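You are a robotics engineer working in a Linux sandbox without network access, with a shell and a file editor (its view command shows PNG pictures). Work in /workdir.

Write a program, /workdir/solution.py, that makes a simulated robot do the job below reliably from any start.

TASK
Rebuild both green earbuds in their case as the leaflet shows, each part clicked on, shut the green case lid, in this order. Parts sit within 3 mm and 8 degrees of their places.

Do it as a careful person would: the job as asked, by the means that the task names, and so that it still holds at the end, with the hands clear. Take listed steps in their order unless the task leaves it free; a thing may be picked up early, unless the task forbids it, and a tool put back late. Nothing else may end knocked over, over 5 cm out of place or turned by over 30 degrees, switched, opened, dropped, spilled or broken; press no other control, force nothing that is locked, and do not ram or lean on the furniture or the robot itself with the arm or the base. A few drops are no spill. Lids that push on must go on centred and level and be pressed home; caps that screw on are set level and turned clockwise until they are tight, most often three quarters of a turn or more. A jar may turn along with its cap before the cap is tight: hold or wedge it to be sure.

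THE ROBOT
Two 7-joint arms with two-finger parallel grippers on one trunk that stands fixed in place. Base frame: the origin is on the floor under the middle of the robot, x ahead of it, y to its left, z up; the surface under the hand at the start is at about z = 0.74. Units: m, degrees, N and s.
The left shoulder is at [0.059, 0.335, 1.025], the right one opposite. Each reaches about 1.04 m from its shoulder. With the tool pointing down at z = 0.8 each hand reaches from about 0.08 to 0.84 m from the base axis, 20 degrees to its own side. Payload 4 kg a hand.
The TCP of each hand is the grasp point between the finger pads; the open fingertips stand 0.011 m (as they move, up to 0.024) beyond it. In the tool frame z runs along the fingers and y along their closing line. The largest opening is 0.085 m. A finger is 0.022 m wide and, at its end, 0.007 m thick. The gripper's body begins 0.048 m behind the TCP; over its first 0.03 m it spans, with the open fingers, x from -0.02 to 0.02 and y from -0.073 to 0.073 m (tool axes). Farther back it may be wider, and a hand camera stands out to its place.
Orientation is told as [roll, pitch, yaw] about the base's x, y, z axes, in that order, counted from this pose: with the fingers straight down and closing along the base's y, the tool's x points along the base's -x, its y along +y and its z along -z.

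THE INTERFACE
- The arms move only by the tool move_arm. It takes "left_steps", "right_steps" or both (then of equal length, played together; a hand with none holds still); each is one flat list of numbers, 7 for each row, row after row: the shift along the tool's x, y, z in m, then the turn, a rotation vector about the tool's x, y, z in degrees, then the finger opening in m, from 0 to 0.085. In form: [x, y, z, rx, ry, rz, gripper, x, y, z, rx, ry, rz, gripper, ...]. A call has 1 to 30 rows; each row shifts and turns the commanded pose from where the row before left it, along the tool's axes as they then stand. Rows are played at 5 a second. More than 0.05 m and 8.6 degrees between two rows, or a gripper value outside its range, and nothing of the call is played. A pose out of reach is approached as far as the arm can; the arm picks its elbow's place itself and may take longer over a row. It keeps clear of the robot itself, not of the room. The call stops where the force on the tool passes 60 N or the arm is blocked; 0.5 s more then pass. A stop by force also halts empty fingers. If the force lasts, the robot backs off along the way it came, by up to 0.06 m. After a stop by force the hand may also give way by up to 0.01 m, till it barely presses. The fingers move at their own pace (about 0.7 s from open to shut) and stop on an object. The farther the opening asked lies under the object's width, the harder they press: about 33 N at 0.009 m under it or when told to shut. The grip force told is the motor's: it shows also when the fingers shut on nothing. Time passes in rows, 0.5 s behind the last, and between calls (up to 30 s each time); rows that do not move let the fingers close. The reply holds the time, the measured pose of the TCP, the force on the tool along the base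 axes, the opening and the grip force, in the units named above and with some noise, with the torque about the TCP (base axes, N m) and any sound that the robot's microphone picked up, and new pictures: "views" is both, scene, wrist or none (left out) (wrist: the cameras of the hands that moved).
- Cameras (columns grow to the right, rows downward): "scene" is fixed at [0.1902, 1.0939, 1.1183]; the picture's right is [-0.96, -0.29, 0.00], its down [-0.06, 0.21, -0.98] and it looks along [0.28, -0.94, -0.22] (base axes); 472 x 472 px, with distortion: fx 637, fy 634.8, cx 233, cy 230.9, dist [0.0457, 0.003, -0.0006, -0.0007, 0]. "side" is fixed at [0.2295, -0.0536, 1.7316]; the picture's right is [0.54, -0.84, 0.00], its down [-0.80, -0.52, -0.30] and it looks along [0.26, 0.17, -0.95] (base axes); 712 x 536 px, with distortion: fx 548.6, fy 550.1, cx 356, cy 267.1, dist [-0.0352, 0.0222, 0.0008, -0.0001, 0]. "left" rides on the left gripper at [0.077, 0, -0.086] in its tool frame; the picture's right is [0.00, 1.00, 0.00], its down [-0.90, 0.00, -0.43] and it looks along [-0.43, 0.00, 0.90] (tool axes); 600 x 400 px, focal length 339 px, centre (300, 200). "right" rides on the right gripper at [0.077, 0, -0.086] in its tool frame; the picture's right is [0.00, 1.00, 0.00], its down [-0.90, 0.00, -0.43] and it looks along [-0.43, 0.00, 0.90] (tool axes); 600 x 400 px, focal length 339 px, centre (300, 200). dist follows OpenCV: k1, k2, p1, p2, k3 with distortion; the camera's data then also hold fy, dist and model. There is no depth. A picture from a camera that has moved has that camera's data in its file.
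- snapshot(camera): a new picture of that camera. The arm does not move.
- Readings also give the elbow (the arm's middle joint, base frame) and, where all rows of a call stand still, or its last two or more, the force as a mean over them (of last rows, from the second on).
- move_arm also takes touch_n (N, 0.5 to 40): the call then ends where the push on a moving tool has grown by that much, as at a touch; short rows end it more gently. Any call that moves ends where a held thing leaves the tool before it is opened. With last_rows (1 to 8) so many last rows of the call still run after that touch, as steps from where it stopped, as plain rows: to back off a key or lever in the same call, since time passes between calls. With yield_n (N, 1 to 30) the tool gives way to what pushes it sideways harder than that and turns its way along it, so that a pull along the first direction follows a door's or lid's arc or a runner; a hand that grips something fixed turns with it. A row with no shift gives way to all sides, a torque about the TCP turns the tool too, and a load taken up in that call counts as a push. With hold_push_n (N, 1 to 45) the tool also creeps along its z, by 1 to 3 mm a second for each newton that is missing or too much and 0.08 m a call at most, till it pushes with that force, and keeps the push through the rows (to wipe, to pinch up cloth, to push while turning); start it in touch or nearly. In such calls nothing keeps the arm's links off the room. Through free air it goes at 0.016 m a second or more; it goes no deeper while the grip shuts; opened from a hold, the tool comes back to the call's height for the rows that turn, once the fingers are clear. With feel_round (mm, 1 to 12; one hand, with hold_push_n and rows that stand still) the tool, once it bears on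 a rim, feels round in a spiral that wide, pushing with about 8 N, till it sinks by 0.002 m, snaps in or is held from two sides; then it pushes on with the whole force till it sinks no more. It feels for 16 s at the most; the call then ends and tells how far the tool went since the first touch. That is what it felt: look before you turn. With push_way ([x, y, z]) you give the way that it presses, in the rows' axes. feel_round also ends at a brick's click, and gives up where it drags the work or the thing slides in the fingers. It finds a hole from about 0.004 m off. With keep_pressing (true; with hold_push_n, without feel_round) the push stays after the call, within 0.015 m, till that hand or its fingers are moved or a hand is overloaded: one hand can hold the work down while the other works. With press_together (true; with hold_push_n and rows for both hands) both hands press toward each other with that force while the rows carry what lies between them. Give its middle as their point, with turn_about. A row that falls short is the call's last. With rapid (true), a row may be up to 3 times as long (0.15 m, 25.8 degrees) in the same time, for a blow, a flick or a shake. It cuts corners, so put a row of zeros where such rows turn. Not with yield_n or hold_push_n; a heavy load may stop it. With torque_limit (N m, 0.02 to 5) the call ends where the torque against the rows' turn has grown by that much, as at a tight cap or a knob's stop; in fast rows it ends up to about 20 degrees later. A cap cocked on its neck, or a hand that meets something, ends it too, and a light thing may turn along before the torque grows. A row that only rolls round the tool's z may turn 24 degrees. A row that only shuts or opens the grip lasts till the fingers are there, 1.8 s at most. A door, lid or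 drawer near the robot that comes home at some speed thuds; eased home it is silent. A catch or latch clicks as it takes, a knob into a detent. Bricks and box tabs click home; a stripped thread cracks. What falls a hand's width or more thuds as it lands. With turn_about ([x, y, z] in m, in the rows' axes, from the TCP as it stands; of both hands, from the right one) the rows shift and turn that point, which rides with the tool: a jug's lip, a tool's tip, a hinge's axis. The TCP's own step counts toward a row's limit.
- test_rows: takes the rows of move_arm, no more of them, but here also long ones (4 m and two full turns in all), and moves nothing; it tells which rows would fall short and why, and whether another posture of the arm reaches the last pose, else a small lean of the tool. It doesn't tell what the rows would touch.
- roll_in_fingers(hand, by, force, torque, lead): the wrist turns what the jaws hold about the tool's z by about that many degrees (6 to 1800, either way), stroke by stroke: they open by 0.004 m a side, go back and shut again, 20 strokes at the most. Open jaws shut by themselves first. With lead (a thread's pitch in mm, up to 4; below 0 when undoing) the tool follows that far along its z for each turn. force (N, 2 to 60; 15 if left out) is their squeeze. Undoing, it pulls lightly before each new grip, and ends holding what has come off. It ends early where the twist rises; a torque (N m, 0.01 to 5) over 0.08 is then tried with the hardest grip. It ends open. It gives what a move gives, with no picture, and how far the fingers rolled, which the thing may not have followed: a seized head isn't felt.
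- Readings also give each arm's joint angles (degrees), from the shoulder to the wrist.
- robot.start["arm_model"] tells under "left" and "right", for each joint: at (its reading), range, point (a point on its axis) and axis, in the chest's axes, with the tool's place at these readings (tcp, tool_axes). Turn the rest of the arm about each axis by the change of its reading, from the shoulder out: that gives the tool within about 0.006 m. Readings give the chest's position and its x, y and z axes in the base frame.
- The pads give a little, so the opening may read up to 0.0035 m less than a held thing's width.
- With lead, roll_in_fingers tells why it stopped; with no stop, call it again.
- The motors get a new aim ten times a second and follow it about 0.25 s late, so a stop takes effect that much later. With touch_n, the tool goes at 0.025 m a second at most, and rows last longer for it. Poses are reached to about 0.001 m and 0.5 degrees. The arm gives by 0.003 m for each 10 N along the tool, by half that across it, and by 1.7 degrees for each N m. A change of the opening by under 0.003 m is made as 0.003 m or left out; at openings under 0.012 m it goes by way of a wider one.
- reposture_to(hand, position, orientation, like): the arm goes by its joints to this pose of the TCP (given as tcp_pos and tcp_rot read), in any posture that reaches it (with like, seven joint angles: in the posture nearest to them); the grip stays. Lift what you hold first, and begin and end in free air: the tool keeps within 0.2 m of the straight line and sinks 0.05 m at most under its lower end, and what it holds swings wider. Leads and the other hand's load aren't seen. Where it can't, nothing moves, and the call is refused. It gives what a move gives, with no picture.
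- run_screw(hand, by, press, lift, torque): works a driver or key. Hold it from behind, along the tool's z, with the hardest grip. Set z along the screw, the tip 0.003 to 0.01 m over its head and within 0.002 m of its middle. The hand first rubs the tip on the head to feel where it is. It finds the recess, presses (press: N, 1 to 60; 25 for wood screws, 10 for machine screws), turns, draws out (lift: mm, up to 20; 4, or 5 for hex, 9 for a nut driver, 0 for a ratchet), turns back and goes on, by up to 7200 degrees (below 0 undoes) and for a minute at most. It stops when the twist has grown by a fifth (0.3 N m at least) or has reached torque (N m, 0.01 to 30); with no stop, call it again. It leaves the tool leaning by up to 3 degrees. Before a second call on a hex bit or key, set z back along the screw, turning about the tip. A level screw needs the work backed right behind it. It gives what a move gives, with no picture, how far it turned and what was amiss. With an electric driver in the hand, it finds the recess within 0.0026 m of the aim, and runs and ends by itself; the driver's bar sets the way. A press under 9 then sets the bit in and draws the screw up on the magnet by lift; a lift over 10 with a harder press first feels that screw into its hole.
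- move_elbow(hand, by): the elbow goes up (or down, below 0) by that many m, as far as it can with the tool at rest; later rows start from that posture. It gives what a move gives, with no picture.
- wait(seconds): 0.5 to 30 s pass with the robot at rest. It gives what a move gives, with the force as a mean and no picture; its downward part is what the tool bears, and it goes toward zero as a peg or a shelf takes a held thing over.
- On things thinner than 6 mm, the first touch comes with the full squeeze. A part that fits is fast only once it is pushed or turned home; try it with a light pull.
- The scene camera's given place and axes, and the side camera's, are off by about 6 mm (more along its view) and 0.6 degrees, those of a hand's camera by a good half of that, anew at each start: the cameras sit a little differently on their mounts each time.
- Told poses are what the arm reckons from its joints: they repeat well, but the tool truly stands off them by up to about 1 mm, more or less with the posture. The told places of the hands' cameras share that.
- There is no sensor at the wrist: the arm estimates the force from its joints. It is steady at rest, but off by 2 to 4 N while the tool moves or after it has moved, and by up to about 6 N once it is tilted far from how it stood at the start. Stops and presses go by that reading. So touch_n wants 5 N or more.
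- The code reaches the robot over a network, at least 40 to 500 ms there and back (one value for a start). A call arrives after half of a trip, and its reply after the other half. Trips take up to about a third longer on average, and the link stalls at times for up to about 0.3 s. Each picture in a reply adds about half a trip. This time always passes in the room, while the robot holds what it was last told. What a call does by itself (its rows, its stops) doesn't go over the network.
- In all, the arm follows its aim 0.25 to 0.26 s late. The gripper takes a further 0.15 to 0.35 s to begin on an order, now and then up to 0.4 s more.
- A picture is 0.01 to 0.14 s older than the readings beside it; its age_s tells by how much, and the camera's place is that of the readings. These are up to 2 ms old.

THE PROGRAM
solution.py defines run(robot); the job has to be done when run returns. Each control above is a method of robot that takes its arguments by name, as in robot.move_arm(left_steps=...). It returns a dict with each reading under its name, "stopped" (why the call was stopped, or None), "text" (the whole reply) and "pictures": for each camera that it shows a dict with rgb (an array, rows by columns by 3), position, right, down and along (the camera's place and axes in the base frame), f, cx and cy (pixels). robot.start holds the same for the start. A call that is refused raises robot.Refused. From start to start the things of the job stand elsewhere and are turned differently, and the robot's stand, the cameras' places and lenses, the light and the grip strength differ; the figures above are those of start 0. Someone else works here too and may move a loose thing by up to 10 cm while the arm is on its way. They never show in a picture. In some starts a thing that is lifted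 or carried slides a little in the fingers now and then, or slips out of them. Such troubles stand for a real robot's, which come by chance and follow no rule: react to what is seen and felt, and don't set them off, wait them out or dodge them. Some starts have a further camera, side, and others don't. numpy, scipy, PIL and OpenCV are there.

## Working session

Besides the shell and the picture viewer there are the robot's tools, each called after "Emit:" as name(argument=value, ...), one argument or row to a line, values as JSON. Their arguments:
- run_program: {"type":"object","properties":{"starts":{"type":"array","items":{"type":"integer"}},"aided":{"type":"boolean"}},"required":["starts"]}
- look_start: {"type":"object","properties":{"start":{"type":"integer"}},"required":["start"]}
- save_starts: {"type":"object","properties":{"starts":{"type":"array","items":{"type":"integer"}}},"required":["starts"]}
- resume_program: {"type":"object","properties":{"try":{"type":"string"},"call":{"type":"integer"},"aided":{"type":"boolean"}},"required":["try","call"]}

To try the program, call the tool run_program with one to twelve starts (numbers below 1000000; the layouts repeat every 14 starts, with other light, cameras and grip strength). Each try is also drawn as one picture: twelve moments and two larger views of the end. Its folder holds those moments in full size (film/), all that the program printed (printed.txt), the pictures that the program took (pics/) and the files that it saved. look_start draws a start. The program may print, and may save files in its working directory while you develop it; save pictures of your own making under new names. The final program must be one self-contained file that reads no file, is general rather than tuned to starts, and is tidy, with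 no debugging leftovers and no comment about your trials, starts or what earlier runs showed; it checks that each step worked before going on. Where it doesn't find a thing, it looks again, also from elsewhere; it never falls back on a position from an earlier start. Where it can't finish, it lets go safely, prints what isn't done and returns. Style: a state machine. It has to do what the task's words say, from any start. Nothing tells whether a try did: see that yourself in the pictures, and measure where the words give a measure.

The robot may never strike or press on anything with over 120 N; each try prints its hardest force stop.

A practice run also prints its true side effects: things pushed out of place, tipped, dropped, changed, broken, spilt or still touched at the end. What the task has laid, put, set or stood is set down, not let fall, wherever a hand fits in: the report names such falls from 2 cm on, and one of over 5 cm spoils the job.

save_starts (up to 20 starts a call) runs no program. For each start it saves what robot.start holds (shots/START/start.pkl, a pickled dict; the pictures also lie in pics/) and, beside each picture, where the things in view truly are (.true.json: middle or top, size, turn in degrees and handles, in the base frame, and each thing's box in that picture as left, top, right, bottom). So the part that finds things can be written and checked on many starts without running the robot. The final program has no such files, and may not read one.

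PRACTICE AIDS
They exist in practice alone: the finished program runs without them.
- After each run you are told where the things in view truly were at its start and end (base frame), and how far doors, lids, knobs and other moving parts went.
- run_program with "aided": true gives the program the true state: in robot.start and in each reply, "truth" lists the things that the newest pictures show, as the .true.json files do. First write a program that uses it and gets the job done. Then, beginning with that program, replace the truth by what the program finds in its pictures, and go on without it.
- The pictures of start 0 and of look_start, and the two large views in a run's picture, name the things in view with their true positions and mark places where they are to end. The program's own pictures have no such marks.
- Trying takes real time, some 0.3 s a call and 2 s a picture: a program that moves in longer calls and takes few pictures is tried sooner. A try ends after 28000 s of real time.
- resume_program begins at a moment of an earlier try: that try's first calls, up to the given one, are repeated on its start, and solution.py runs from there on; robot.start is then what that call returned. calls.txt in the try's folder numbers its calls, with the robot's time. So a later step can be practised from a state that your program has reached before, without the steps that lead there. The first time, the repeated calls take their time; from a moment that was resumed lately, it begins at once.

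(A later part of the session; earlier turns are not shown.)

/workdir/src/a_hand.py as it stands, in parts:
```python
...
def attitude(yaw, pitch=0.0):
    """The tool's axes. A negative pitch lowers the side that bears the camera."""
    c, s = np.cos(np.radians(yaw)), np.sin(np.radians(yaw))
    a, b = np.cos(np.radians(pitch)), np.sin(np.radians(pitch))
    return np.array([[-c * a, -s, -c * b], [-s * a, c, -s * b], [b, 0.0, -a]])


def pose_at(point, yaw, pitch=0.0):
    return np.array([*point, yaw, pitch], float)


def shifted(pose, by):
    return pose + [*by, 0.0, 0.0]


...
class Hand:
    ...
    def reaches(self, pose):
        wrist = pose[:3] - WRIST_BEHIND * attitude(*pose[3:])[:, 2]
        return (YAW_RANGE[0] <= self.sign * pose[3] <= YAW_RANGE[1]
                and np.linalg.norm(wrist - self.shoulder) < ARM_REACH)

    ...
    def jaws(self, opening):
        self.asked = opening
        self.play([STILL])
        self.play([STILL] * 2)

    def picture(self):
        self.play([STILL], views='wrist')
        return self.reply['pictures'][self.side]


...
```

View /workdir/v/a.png

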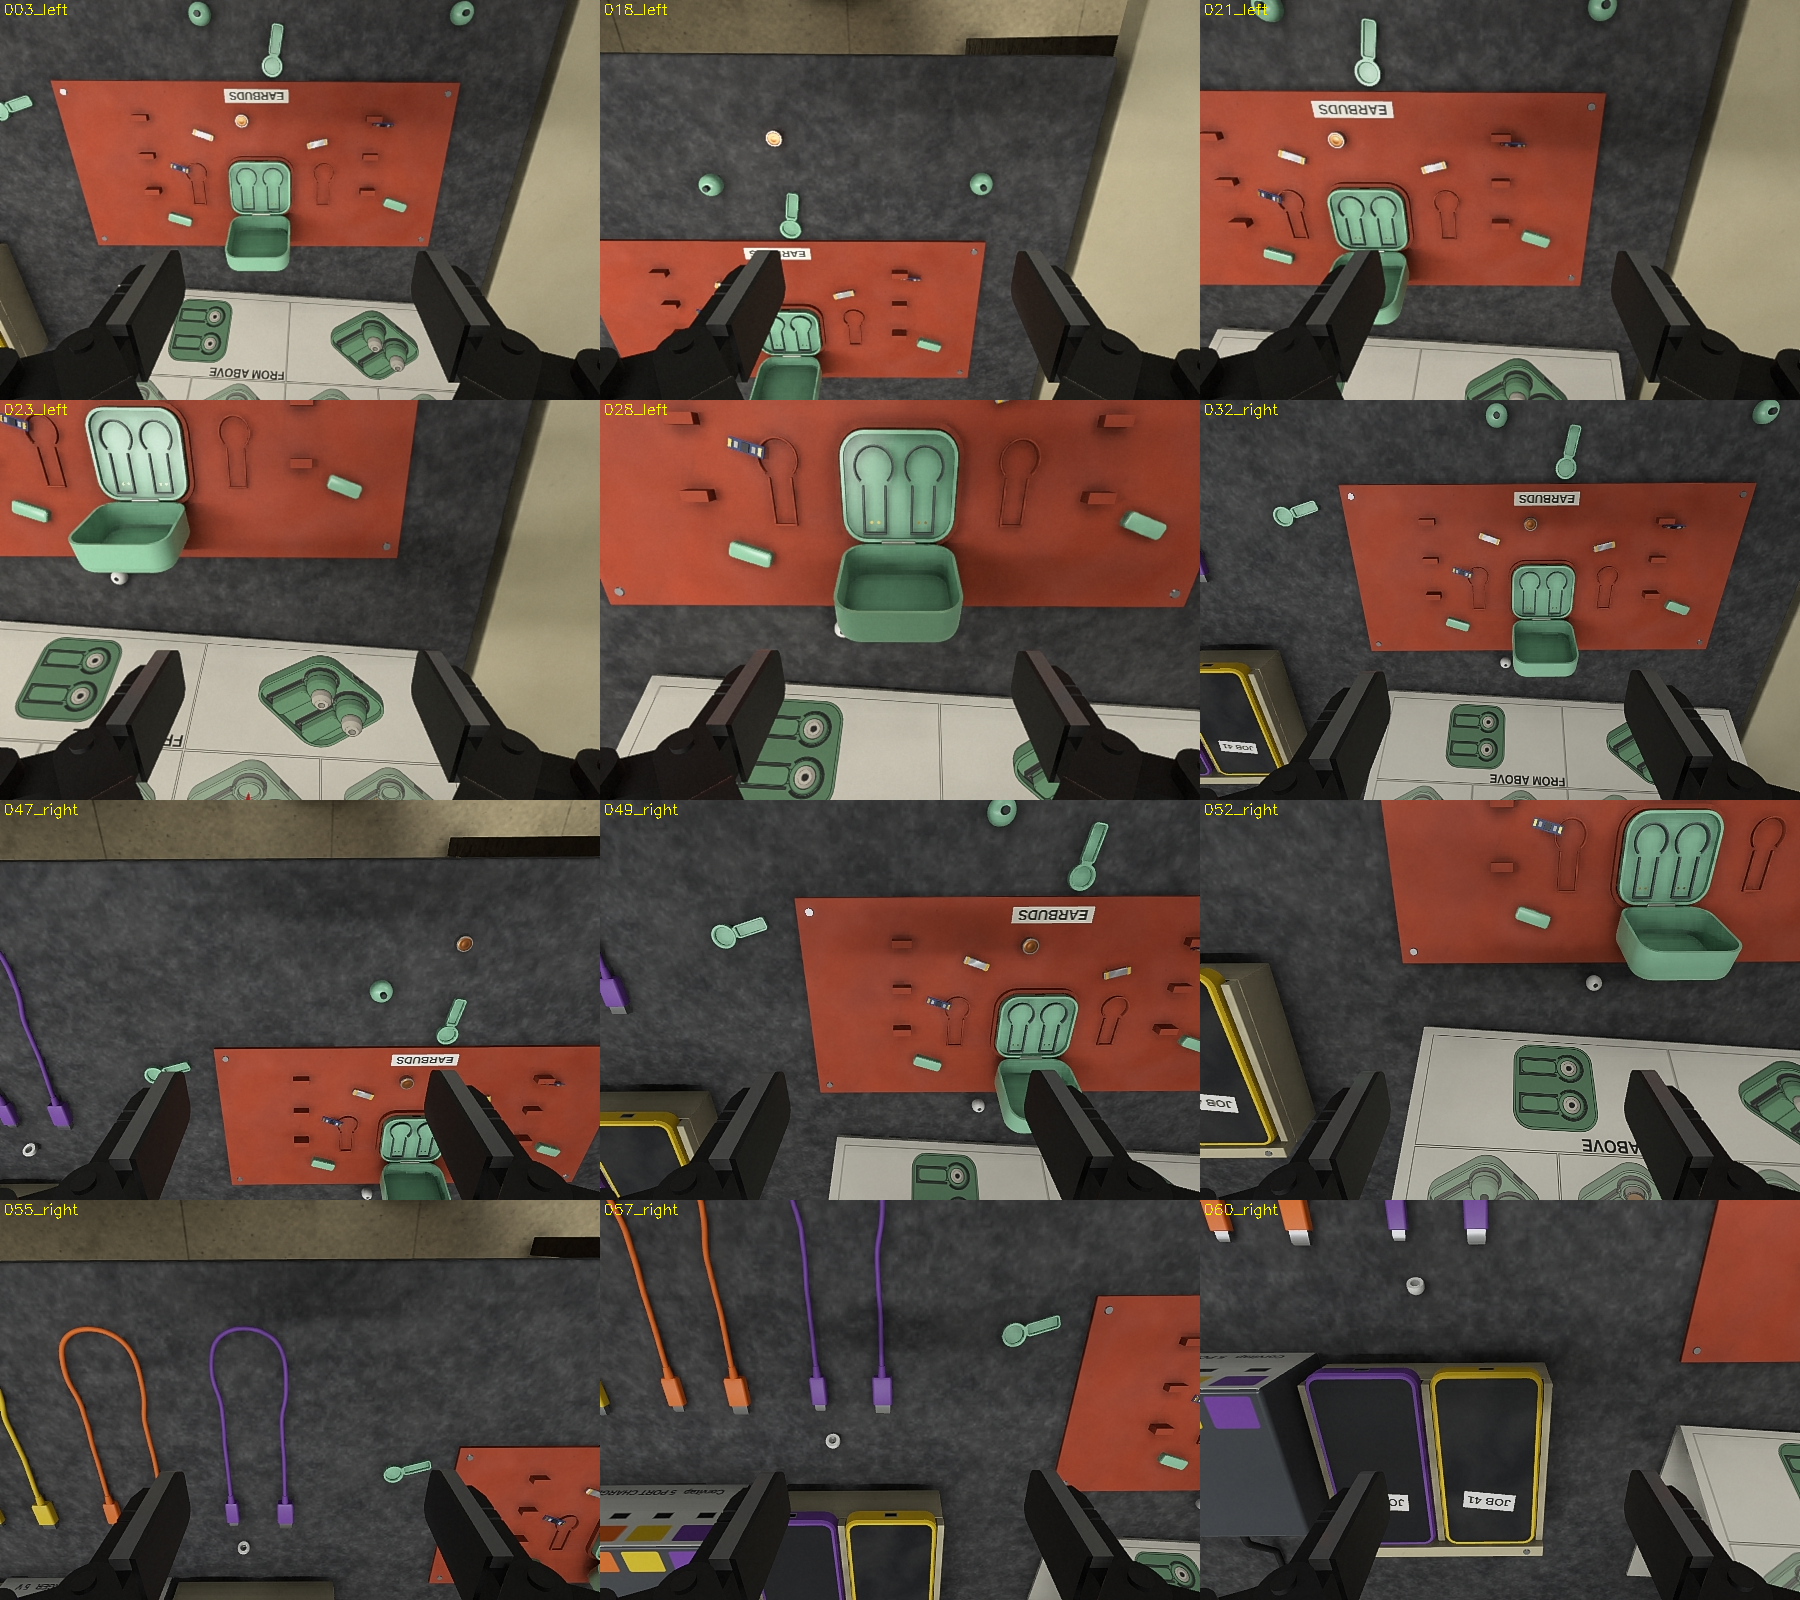

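View /workdir/v/b.png

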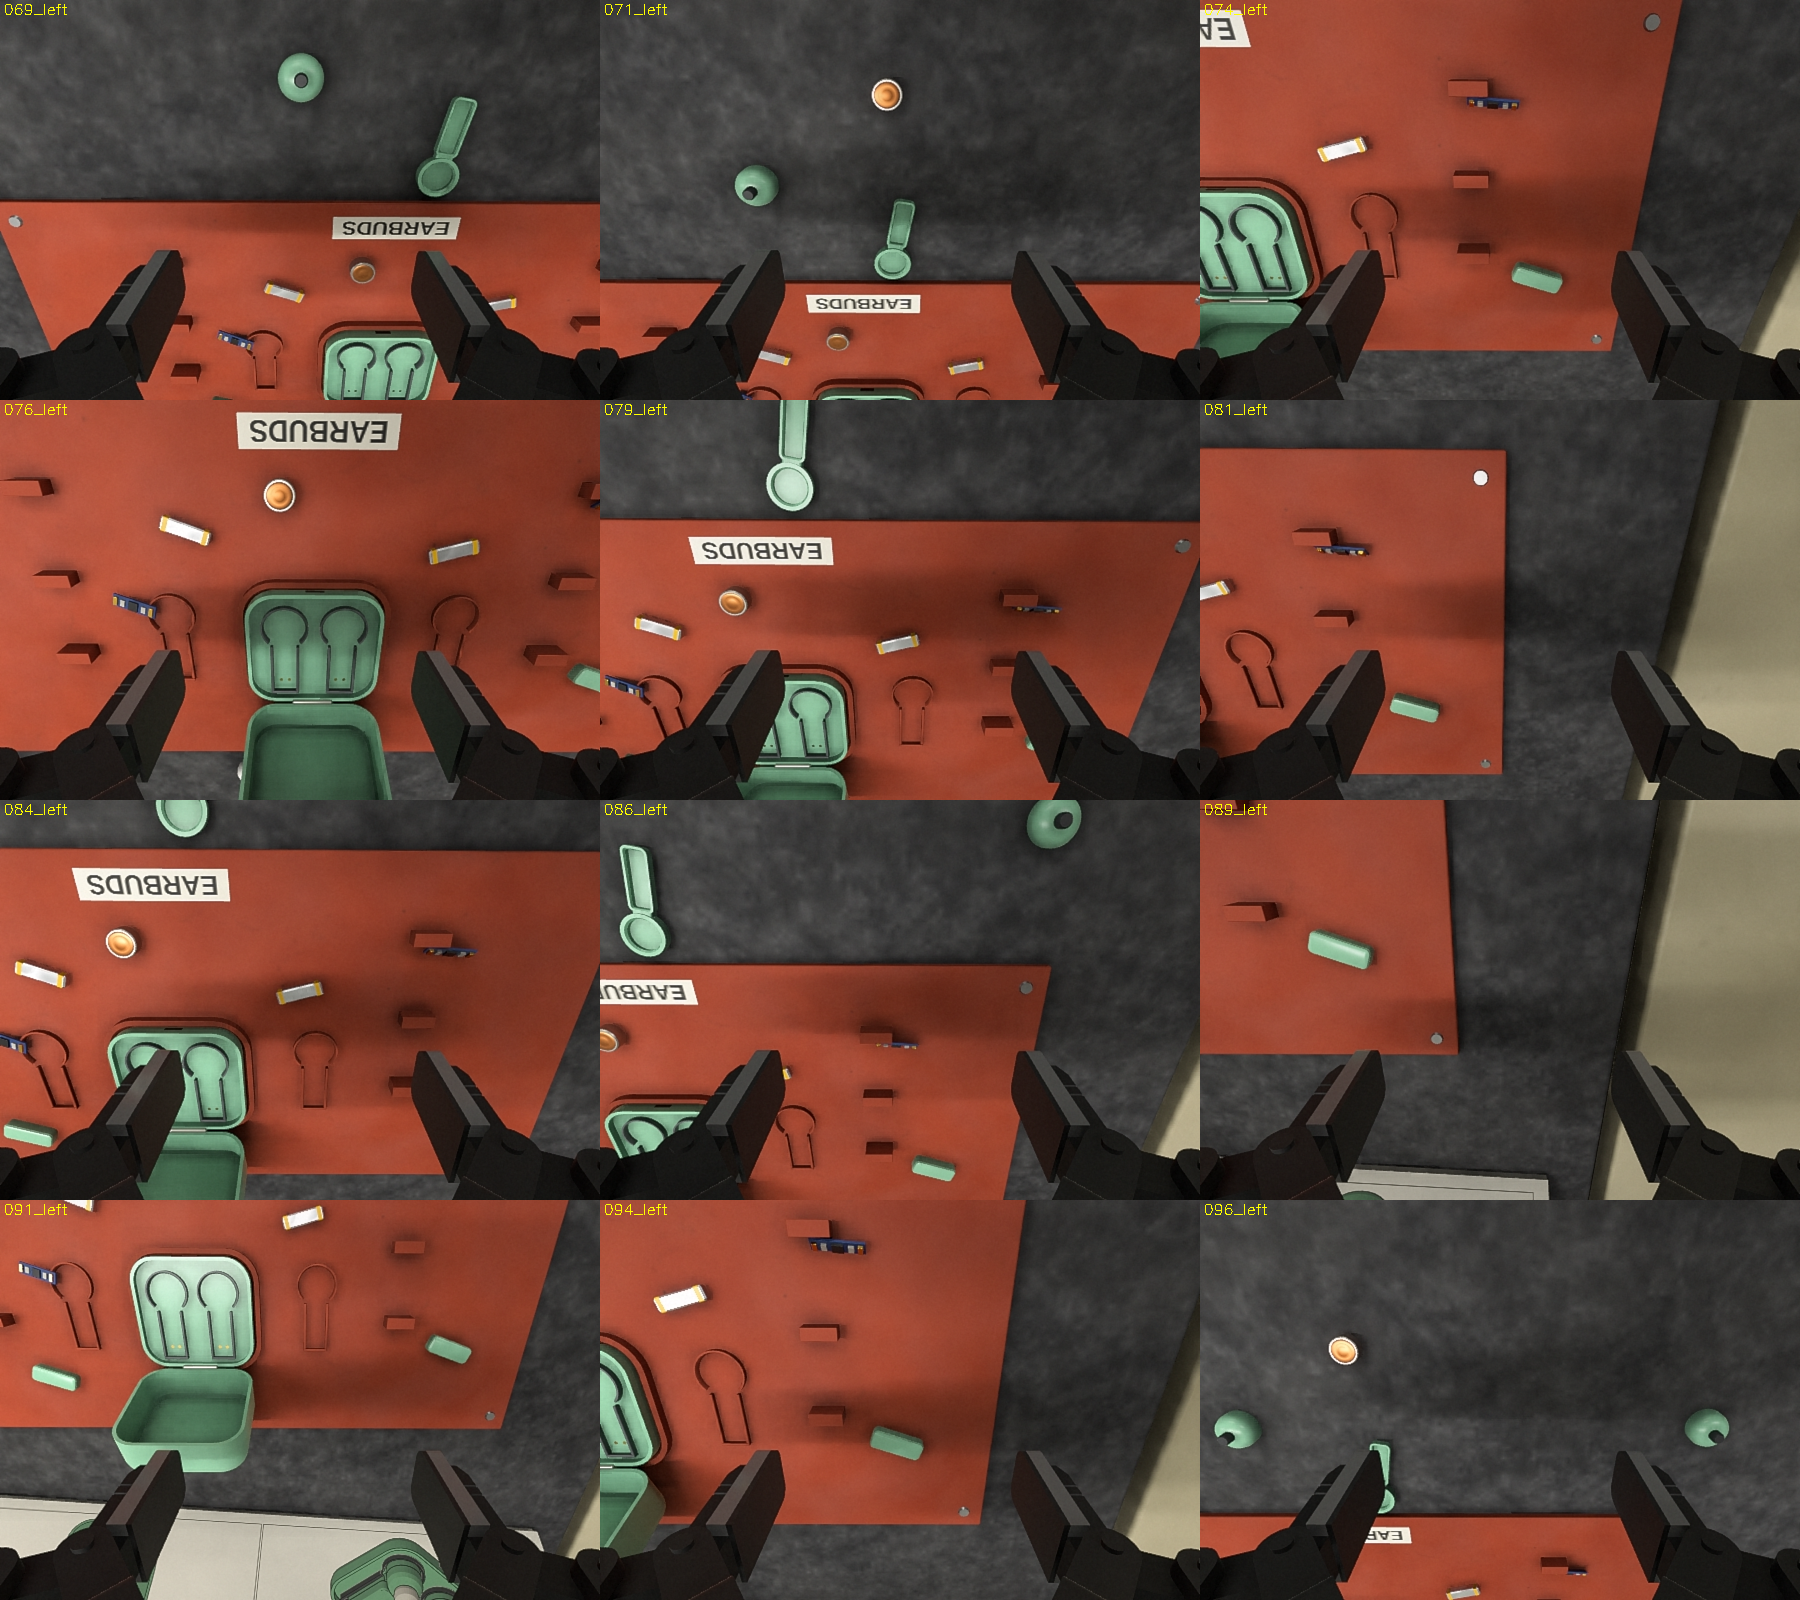

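```bash
cd /workdir && cat > dev/collect.py <<'EOF'
import pickle
def run(robot):
    lid=[t for t in robot.start['truth'] if t['name']=='green case lid'][0]
    c0=1000*np.array([lid['pivot'][0]-0.03,lid['pivot'][1],0.74])
    hands=[Hand(robot,'left'),Hand(robot,'right')]; LOG=[]; parts={}
    def shot(h,tag,**k):
        pic=h.picture(); LOG.append(dict(tag=tag,side=h.side,reply={a:b for a,b in h.reply.items() if a not in('pictures','text')},pic={a:b for a,b in pic.items() if a!='rgb'},**k))
        for t in h.reply['truth']:
            if 'size' in t and any(w in t['name'] for w in('earbud','stem','stick','ear tip')) and 'case' not in t['name']: parts[(t['name'],tuple(t['centre']))]=t
    def go(h,*p):
        try: h.go(*p); return True
        except Setback as e: LOG.append(dict(tag='short',side=h.side,goal=p[-1],got=h.pose,why=str(e))); return False
    def park(h): go(h,shifted(h.pose,[0,0,max(0,840-h.pose[2])]),pose_at([350,450*h.sign,975],0))
    def cam(h,place,pitches=(0,-10,-20,-30),yaw=0,least=0):
        for p in pitches:
            q=pose_at(place-attitude(yaw,p)@h.lens_place,yaw,p); q[2]=max(q[2],least)
            if h.reaches(q) and h.reaches(pose_at([*q[:2],max(830,q[2])],yaw,p)): return q
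    park(hands[1])
    for h in hands:
        go(h,cam(h,c0+[-140,40*h.sign,330])); shot(h,'over')
        go(h,pose_at(c0+[-90,80*h.sign,76],0))
        for o in (22,50,85): h.jaws(o); shot(h,'finger')
        for y in ((110,) if h.sign>0 else (-110,-330)):
            for x in (-270,-140,-10):
                go(h,cam(h,c0+[x,y,260])); shot(h,'survey')
        for place in ([-10,0,205],[-66,13,205]):
            q=cam(h,c0+place,least=828)
            if q is not None: go(h,q); shot(h,'case')
        q=pose_at(c0+[-11,13.5,42],0)
        if h.reaches(pose_at(c0+[-11,13.5,90],0)):
            go(h,pose_at(c0+[-40,13.5,90],0)); h.jaws(12); go(h,q); shot(h,'hover'); go(h,pose_at(c0+[-40,13.5,90],0)); h.jaws(85)
        park(h)
    for h in hands:
        for t in list(parts.values()):
            p=1000*np.array(t['centre']); r=p-c0
            if (p[1]>0)!=(h.sign>0): continue
            for off in ((-15,60),(-15,-60),(-100,0)):
                low=r[0]+off[0]+100<25 or (abs(r[1]+off[1])>125 and r[0]+off[0]<20)
                hgt=140 if low else 190
                place=np.r_[p[:2]+np.array(off)*hgt/150,740+hgt]
                least=max(740+(28 if low else 82),740+1.73*(place[0]+77+25-c0[0]-120),815 if place[1]-c0[1]<-180 and place[0]+77>c0[0]+20 else 0)
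                q=cam(h,place,least=least)
                if q is None: continue
                top=max(830,q[2])
                if go(h,pose_at([*h.pose[:2],max(830,h.pose[2])],*h.pose[3:]),pose_at([*q[:2],top],*q[3:]),q): shot(h,'look',part=t)
        park(h)
    pickle.dump(dict(c0=c0,log=LOG,parts=list(parts.values()),start={s:(({a:b for a,b in robot.start['pictures'][s].items() if a!='rgb'})) for s in robot.start['pictures']},start_reply={a:b for a,b in robot.start.items() if a not in('pictures','text')}),open('log.pkl','wb'))
    print('short:',[(e['side'],e['goal'].round(),e['got'].round(),e['why']) for e in LOG if e['tag']=='short'])
EOF
cat src/a_hand.py dev/collect.py > solution.py
```

```text
(no output)
```

Emit:
run_program(
  starts=[42,43,44,45,46,47,48],
  aided=true,
)

```text
start 42: the program ran to its end; ended at 228 s after 155 calls; force stops 0; side effects: none; picture: runs/021_start42/film.png
truly, at the start (base frame, m): earbud body middle [0.527, -0.205, 0.742], turned -73.0 degrees; earbud body middle [0.477, 0.048, 0.742], turned -10.0 degrees; stick battery middle [0.561, 0.088, 0.746], turned -75.0 degrees; stem board middle [0.542, 0.152, 0.747], turned -94.0 degrees; stem lid middle [0.628, 0.174, 0.747], turned -110.0 degrees; earbud speaker middle [0.408, 0.044, 0.743], turned 81.0 degrees; earbud dome middle [0.446, 0.21, 0.747], turned 100.0 degrees; soft ear tip middle [0.625, -0.362, 0.745], turned -27.0 degrees; stick battery middle [0.553, -0.023, 0.746], turned -110.0 degrees; stem board middle [0.587, -0.052, 0.747], turned -106.0 degrees; stem lid middle [0.647, -0.059, 0.747], turned -109.0 degrees; earbud speaker middle [0.538, 0.016, 0.747], turned -101.0 degrees; earbud dome middle [0.448, -0.016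, 0.747], turned -56.0 degrees; soft ear tip middle [0.701, -0.007, 0.744], turned 163.0 degrees; green case lid middle [0.661, 0.03, 0.777], turned to 106.0 degrees (shut 0.0, open 106.0); purple wide plug middle [0.581, -0.318, 0.744], turned -90.0 degrees
truly, at the end (base frame, m): earbud body middle [0.527, -0.205, 0.742], turned -73.0 degrees; earbud body middle [0.477, 0.048, 0.742], turned -10.0 degrees; stick battery middle [0.561, 0.088, 0.746], turned -75.0 degrees; stem board middle [0.542, 0.152, 0.747], turned -94.0 degrees; stem lid middle [0.628, 0.174, 0.747], turned -110.0 degrees; earbud speaker middle [0.408, 0.044, 0.743], turned 81.0 degrees; earbud dome middle [0.446, 0.21, 0.747], turned 100.0 degrees; soft ear tip middle [0.625, -0.362, 0.745], turned -27.0 degrees; stick battery middle [0.553, -0.023, 0.746], turned -110.0 degrees; stem board middle [0.587, -0.052, 0.747], turned -106.0 degrees; stem lid middle [0.647, -0.059, 0.747], turned -109.0 degrees; earbud speaker middle [0.538, 0.016, 0.747], turned -101.0 degrees; earbud dome middle [0.448, -0.016, 0.747], turned -56.0 degrees; soft ear tip middle [0.701, -0.007, 0.744], turned 163.0 degrees; green case lid middle [0.661, 0.03, 0.777], turned to 106.0 degrees (shut 0.0, open 106.0); orange lead middle [0.47, -0.462, 0.742]
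truly, parts that move: green case lid turns from 0 (shut) to 106 (open) degrees: 106 at the start, 106 to 106 on the way, 106 at the end
short: []

start 43: the program ran to its end; ended at 258 s after 155 calls; force stops 0; side effects: none; picture: runs/021_start43/film.png
truly, at the start (base frame, m): earbud body middle [0.389, -0.254, 0.742], turned -175.0 degrees; earbud body middle [0.583, -0.386, 0.742], turned 37.0 degrees; stick battery middle [0.587, 0.039, 0.746], turned -63.0 degrees; stem board middle [0.57, -0.017, 0.745], turned -85.0 degrees; stem lid middle [0.485, -0.102, 0.747], turned -94.0 degrees; earbud speaker middle [0.342, -0.193, 0.743], turned -131.0 degrees; earbud dome middle [0.669, 0.111, 0.747], turned 68.0 degrees; soft ear tip middle [0.384, 0.0, 0.744], turned -31.0 degrees; stick battery middle [0.498, -0.226, 0.746], turned -98.0 degrees; stem board middle [0.566, -0.191, 0.748], turned -68.0 degrees; stem lid middle [0.575, -0.262, 0.747], turned -79.0 degrees; earbud speaker middle [0.491, -0.17, 0.747], turned 84.0 degrees; earbud dome middle [0.639, -0.01, 0.749], turned 52.0 degrees; soft ear tip middle [0.41, -0.195, 0.744], turned -171.0 degrees; green case lid middle [0.611, -0.12, 0.777], turned to 106.0 degrees (shut 0.0, open 106.0); purple wide plug middle [0.531, -0.468, 0.744], turned -90.0 degrees
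truly, at the end (base frame, m): earbud body middle [0.389, -0.254, 0.742], turned -175.0 degrees; earbud body middle [0.583, -0.386, 0.742], turned 37.0 degrees; stick battery middle [0.587, 0.039, 0.746], turned -63.0 degrees; stem board middle [0.57, -0.017, 0.745], turned -85.0 degrees; stem lid middle [0.485, -0.102, 0.747], turned -94.0 degrees; earbud speaker middle [0.342, -0.193, 0.743], turned -131.0 degrees; earbud dome middle [0.669, 0.111, 0.747], turned 68.0 degrees; soft ear tip middle [0.384, 0.0, 0.744], turned -31.0 degrees; stick battery middle [0.498, -0.226, 0.746], turned -98.0 degrees; stem board middle [0.566, -0.191, 0.748], turned -68.0 degrees; stem lid middle [0.575, -0.262, 0.747], turned -79.0 degrees; earbud speaker middle [0.491, -0.17, 0.747], turned 84.0 degrees; earbud dome middle [0.639, -0.01, 0.749], turned 52.0 degrees; soft ear tip middle [0.41, -0.195, 0.744], turned -171.0 degrees; green case lid middle [0.611, -0.12, 0.777], turned to 106.0 degrees (shut 0.0, open 106.0); purple lead middle [0.42, -0.494, 0.742]
truly, parts that move: green case lid turns from 0 (shut) to 106 (open) degrees: 106 at the start, 106 to 106 on the way, 106 at the end
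short: []

start 44: the program ran to its end; ended at 228 s after 155 calls; force stops 0; side effects: none; picture: runs/021_start44/film.png
truly, at the start (base frame, m): earbud body middle [0.639, 0.098, 0.745], turned -34.0 degrees; earbud body middle [0.65, 0.257, 0.742], turned 164.0 degrees; stick battery middle [0.531, 0.089, 0.746], turned -69.0 degrees; stem board middle [0.516, 0.186, 0.745], turned -78.0 degrees; stem lid middle [0.599, 0.182, 0.747], turned -104.0 degrees; earbud speaker middle [0.412, 0.099, 0.743], turned 166.0 degrees; earbud dome middle [0.594, -0.082, 0.751], turned 101.0 degrees; soft ear tip middle [0.397, 0.156, 0.744], turned -42.0 degrees; stick battery middle [0.477, -0.054, 0.746], turned -82.0 degrees; stem board middle [0.531, -0.029, 0.746], turned -108.0 degrees; stem lid middle [0.546, -0.127, 0.747], turned -85.0 degrees; earbud speaker middle [0.591, -0.232, 0.743], turned -107.0 degrees; earbud dome middle [0.417, -0.143, 0.747], turned 17.0 degrees; soft ear tip middle [0.495, 0.114, 0.748], turned -8.0 degrees; green case lid middle [0.611, 0.03, 0.777], turned to 106.0 degrees (shut 0.0, open 106.0); green earbud case middle [0.558, 0.03, 0.748], turned -90.0 degrees
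truly, at the end (base frame, m): earbud body middle [0.639, 0.098, 0.745], turned -34.0 degrees; earbud body middle [0.65, 0.257, 0.742], turned 164.0 degrees; stick battery middle [0.531, 0.089, 0.746], turned -69.0 degrees; stem board middle [0.516, 0.186, 0.745], turned -78.0 degrees; stem lid middle [0.599, 0.182, 0.747], turned -104.0 degrees; earbud speaker middle [0.412, 0.099, 0.743], turned 166.0 degrees; earbud dome middle [0.594, -0.082, 0.751], turned 101.0 degrees; soft ear tip middle [0.397, 0.156, 0.744], turned -42.0 degrees; stick battery middle [0.477, -0.054, 0.746], turned -82.0 degrees; stem board middle [0.531, -0.029, 0.746], turned -108.0 degrees; stem lid middle [0.546, -0.127, 0.747], turned -85.0 degrees; earbud speaker middle [0.591, -0.232, 0.743], turned -107.0 degrees; earbud dome middle [0.417, -0.143, 0.747], turned 17.0 degrees; soft ear tip middle [0.495, 0.114, 0.748], turned -8.0 degrees; green case lid middle [0.611, 0.03, 0.777], turned to 106.0 degrees (shut 0.0, open 106.0); orange lead middle [0.42, -0.462, 0.742]
truly, parts that move: green case lid turns from 0 (shut) to 106 (open) degrees: 106 at the start, 106 to 106 on the way, 106 at the end
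short: []

start 45: the program ran to its end; ended at 223 s after 151 calls; force stops 0; side effects: none; picture: runs/021_start45/film.png
truly, at the start (base frame, m): earbud body middle [0.701, 0.049, 0.746], turned -66.0 degrees; earbud body middle [0.51, -0.093, 0.742], turned 155.0 degrees; stick battery middle [0.606, 0.082, 0.746], turned -73.0 degrees; stem board middle [0.634, 0.015, 0.746], turned -97.0 degrees; stem lid middle [0.659, 0.007, 0.749], turned -98.0 degrees; earbud speaker middle [0.786, 0.067, 0.743], turned -172.0 degrees; earbud dome middle [0.76, -0.085, 0.747], turned 15.0 degrees; soft ear tip middle [0.702, -0.136, 0.748], turned -27.0 degrees; stick battery middle [0.578, -0.094, 0.746], turned -104.0 degrees; stem board middle [0.634, -0.183, 0.745], turned -70.0 degrees; stem lid middle [0.61, -0.143, 0.747], turned -120.0 degrees; earbud speaker middle [0.528, -0.025, 0.743], turned -53.0 degrees; earbud dome middle [0.583, 0.011, 0.751], turned 138.0 degrees; soft ear tip middle [0.569, -0.034, 0.748], turned 40.0 degrees; green case lid middle [0.711, -0.07, 0.777], turned to 106.0 degrees (shut 0.0, open 106.0); purple lead middle [0.52, -0.444, 0.742]
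truly, at the end (base frame, m): earbud body middle [0.701, 0.049, 0.746], turned -66.0 degrees; earbud body middle [0.51, -0.093, 0.742], turned 155.0 degrees; stick battery middle [0.676, 0.103, 0.747], turned -62.0 degrees; stem board middle [0.634, 0.015, 0.746], turned -97.0 degrees; stem lid middle [0.659, 0.007, 0.749], turned -98.0 degrees; earbud speaker middle [0.786, 0.067, 0.743], turned -172.0 degrees; earbud dome middle [0.76, -0.085, 0.747], turned 15.0 degrees; soft ear tip middle [0.702, -0.136, 0.748], turned -27.0 degrees; stick battery middle [0.578, -0.094, 0.746], turned -104.0 degrees; stem board middle [0.634, -0.183, 0.745], turned -70.0 degrees; stem lid middle [0.61, -0.143, 0.747], turned -120.0 degrees; earbud speaker middle [0.528, -0.025, 0.743], turned -53.0 degrees; earbud dome middle [0.583, 0.011, 0.751], turned 138.0 degrees; soft ear tip middle [0.569, -0.034, 0.748], turned 40.0 degrees; green case lid middle [0.711, -0.07, 0.777], turned to 106.0 degrees (shut 0.0, open 106.0); purple lead middle [0.52, -0.444, 0.742]
truly, parts that move: green case lid turns from 0 (shut) to 106 (open) degrees: 106 at the start, 106 to 106 on the way, 106 at the end
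short: []

start 46: the program ran to its end; ended at 298 s after 155 calls; force stops 0; side effects: none; picture: runs/021_start46/film.png
truly, at the start (base frame, m): earbud body middle [0.661, -0.15, 0.742], turned 86.0 degrees; earbud body middle [0.457, -0.092, 0.746], turned -18.0 degrees; stick battery middle [0.594, 0.142, 0.746], turned -105.0 degrees; stem board middle [0.504, 0.141, 0.745], turned -70.0 degrees; stem lid middle [0.568, 0.235, 0.747], turned -111.0 degrees; earbud speaker middle [0.624, 0.139, 0.747], turned 4.0 degrees; earbud dome middle [0.495, 0.099, 0.751], turned 70.0 degrees; soft ear tip middle [0.455, 0.054, 0.748], turned -99.0 degrees; stick battery middle [0.539, 0.018, 0.748], turned -64.0 degrees; stem board middle [0.519, -0.024, 0.747], turned -102.0 degrees; stem lid middle [0.581, -0.043, 0.747], turned -99.0 degrees; earbud speaker middle [0.423, 0.051, 0.743], turned 140.0 degrees; earbud dome middle [0.47, 0.015, 0.751], turned 121.0 degrees; soft ear tip middle [0.419, 0.102, 0.744], turned -80.0 degrees; green case lid middle [0.611, 0.08, 0.777], turned to 106.0 degrees (shut 0.0, open 106.0); purple wide plug middle [0.531, -0.268, 0.744], turned -90.0 degrees
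truly, at the end (base frame, m): earbud body middle [0.661, -0.15, 0.742], turned 86.0 degrees; earbud body middle [0.457, -0.092, 0.746], turned -18.0 degrees; stick battery middle [0.594, 0.142, 0.746], turned -105.0 degrees; stem board middle [0.504, 0.141, 0.745], turned -70.0 degrees; stem lid middle [0.568, 0.235, 0.747], turned -111.0 degrees; earbud speaker middle [0.624, 0.139, 0.747], turned 4.0 degrees; earbud dome middle [0.495, 0.099, 0.751], turned 70.0 degrees; soft ear tip middle [0.455, 0.054, 0.748], turned -99.0 degrees; stick battery middle [0.539, 0.018, 0.748], turned -64.0 degrees; stem board middle [0.519, -0.024, 0.747], turned -102.0 degrees; stem lid middle [0.581, -0.043, 0.747], turned -99.0 degrees; earbud speaker middle [0.423, 0.051, 0.743], turned 140.0 degrees; earbud dome middle [0.496, 0.06, 0.751], turned 127.0 degrees; soft ear tip middle [0.419, 0.102, 0.744], turned -80.0 degrees; green case lid middle [0.611, 0.08, 0.777], turned to 106.0 degrees (shut 0.0, open 106.0); orange lead middle [0.42, -0.412, 0.742]
truly, parts that move: green case lid turns from 0 (shut) to 106 (open) degrees: 106 at the start, 106 to 106 on the way, 106 at the end
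short: []

start 47: the program ran to its end; ended at 236 s after 155 calls; force stops 0; side effects: none; picture: runs/021_start47/film.png
truly, at the start (base frame, m): earbud body middle [0.678, 0.214, 0.747], turned 15.0 degrees; earbud body middle [0.454, -0.117, 0.742], turned -35.0 degrees; stick battery middle [0.568, 0.184, 0.746], turned -70.0 degrees; stem board middle [0.615, 0.104, 0.747], turned -83.0 degrees; stem lid middle [0.649, 0.149, 0.747], turned -100.0 degrees; earbud speaker middle [0.449, 0.108, 0.743], turned 87.0 degrees; earbud dome middle [0.499, 0.172, 0.75], turned -72.0 degrees; soft ear tip middle [0.555, 0.089, 0.748], turned -170.0 degrees; stick battery middle [0.531, 0.02, 0.746], turned -113.0 degrees; stem board middle [0.611, -0.039, 0.748], turned -118.0 degrees; stem lid middle [0.533, -0.031, 0.747], turned -79.0 degrees; earbud speaker middle [0.612, 0.19, 0.747], turned 138.0 degrees; earbud dome middle [0.664, -0.206, 0.747], turned 69.0 degrees; soft ear tip middle [0.652, -0.107, 0.748], turned 32.0 degrees; green case lid middle [0.661, 0.03, 0.777], turned to 106.0 degrees (shut 0.0, open 106.0); purple wide plug middle [0.58, -0.318, 0.744], turned -90.0 degrees
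truly, at the end (base frame, m): earbud body middle [0.678, 0.214, 0.747], turned 15.0 degrees; earbud body middle [0.454, -0.117, 0.742], turned -35.0 degrees; stick battery middle [0.568, 0.184, 0.746], turned -70.0 degrees; stem board middle [0.615, 0.104, 0.747], turned -83.0 degrees; stem lid middle [0.649, 0.149, 0.747], turned -100.0 degrees; earbud speaker middle [0.449, 0.108, 0.743], turned 87.0 degrees; earbud dome middle [0.499, 0.172, 0.75], turned -72.0 degrees; soft ear tip middle [0.555, 0.089, 0.748], turned -170.0 degrees; stick battery middle [0.531, 0.02, 0.746], turned -113.0 degrees; stem board middle [0.611, -0.039, 0.748], turned -118.0 degrees; stem lid middle [0.533, -0.031, 0.747], turned -79.0 degrees; earbud speaker middle [0.612, 0.19, 0.747], turned 138.0 degrees; earbud dome middle [0.664, -0.206, 0.747], turned 69.0 degrees; soft ear tip middle [0.652, -0.107, 0.748], turned 32.0 degrees; green case lid middle [0.661, 0.03, 0.777], turned to 106.0 degrees (shut 0.0, open 106.0); orange lead middle [0.47, -0.462, 0.742]
truly, parts that move: green case lid turns from 0 (shut) to 106 (open) degrees: 106 at the start, 106 to 106 on the way, 106 at the end
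short: []

start 48: the program ran to its end; ended at 233 s after 155 calls; force stops 0; side effects: none; picture: runs/021_start48/film.png
truly, at the start (base frame, m): earbud body middle [0.548, 0.001, 0.746], turned -165.0 degrees; earbud body middle [0.464, 0.113, 0.742], turned -85.0 degrees; stick battery middle [0.644, -0.009, 0.746], turned -113.0 degrees; stem board middle [0.619, 0.091, 0.745], turned -102.0 degrees; stem lid middle [0.641, 0.044, 0.747], turned -96.0 degrees; earbud speaker middle [0.699, -0.037, 0.743], turned -84.0 degrees; earbud dome middle [0.402, -0.025, 0.747], turned 165.0 degrees; soft ear tip middle [0.54, -0.058, 0.748], turned -157.0 degrees; stick battery middle [0.529, -0.187, 0.747], turned -87.0 degrees; stem board middle [0.598, -0.132, 0.747], turned -83.0 degrees; stem lid middle [0.643, -0.193, 0.747], turned -104.0 degrees; earbud speaker middle [0.697, -0.29, 0.743], turned -58.0 degrees; earbud dome middle [0.458, -0.042, 0.747], turned 27.0 degrees; soft ear tip middle [0.533, -0.122, 0.748], turned -130.0 degrees; green case lid middle [0.661, -0.07, 0.777], turned to 106.0 degrees (shut 0.0, open 106.0); purple wide plug middle [0.581, -0.418, 0.744], turned -90.0 degrees
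truly, at the end (base frame, m): earbud body middle [0.548, 0.001, 0.746], turned -165.0 degrees; earbud body middle [0.464, 0.113, 0.742], turned -85.0 degrees; stick battery middle [0.644, -0.009, 0.746], turned -113.0 degrees; stem board middle [0.619, 0.091, 0.745], turned -102.0 degrees; stem lid middle [0.641, 0.044, 0.747], turned -96.0 degrees; earbud speaker middle [0.699, -0.037, 0.743], turned -84.0 degrees; earbud dome middle [0.402, -0.025, 0.747], turned 165.0 degrees; soft ear tip middle [0.54, -0.058, 0.748], turned -157.0 degrees; stick battery middle [0.529, -0.187, 0.747], turned -87.0 degrees; stem board middle [0.598, -0.132, 0.747], turned -83.0 degrees; stem lid middle [0.643, -0.193, 0.747], turned -104.0 degrees; earbud speaker middle [0.697, -0.29, 0.743], turned -58.0 degrees; earbud dome middle [0.458, -0.042, 0.747], turned 27.0 degrees; soft ear tip middle [0.533, -0.122, 0.748], turned -130.0 degrees; green case lid middle [0.661, -0.07, 0.777], turned to 106.0 degrees (shut 0.0, open 106.0); purple lead middle [0.47, -0.444, 0.742]
truly, parts that move: green case lid turns from 0 (shut) to 106 (open) degrees: 106 at the start, 106 to 106 on the way, 106 at the end
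short: []
```

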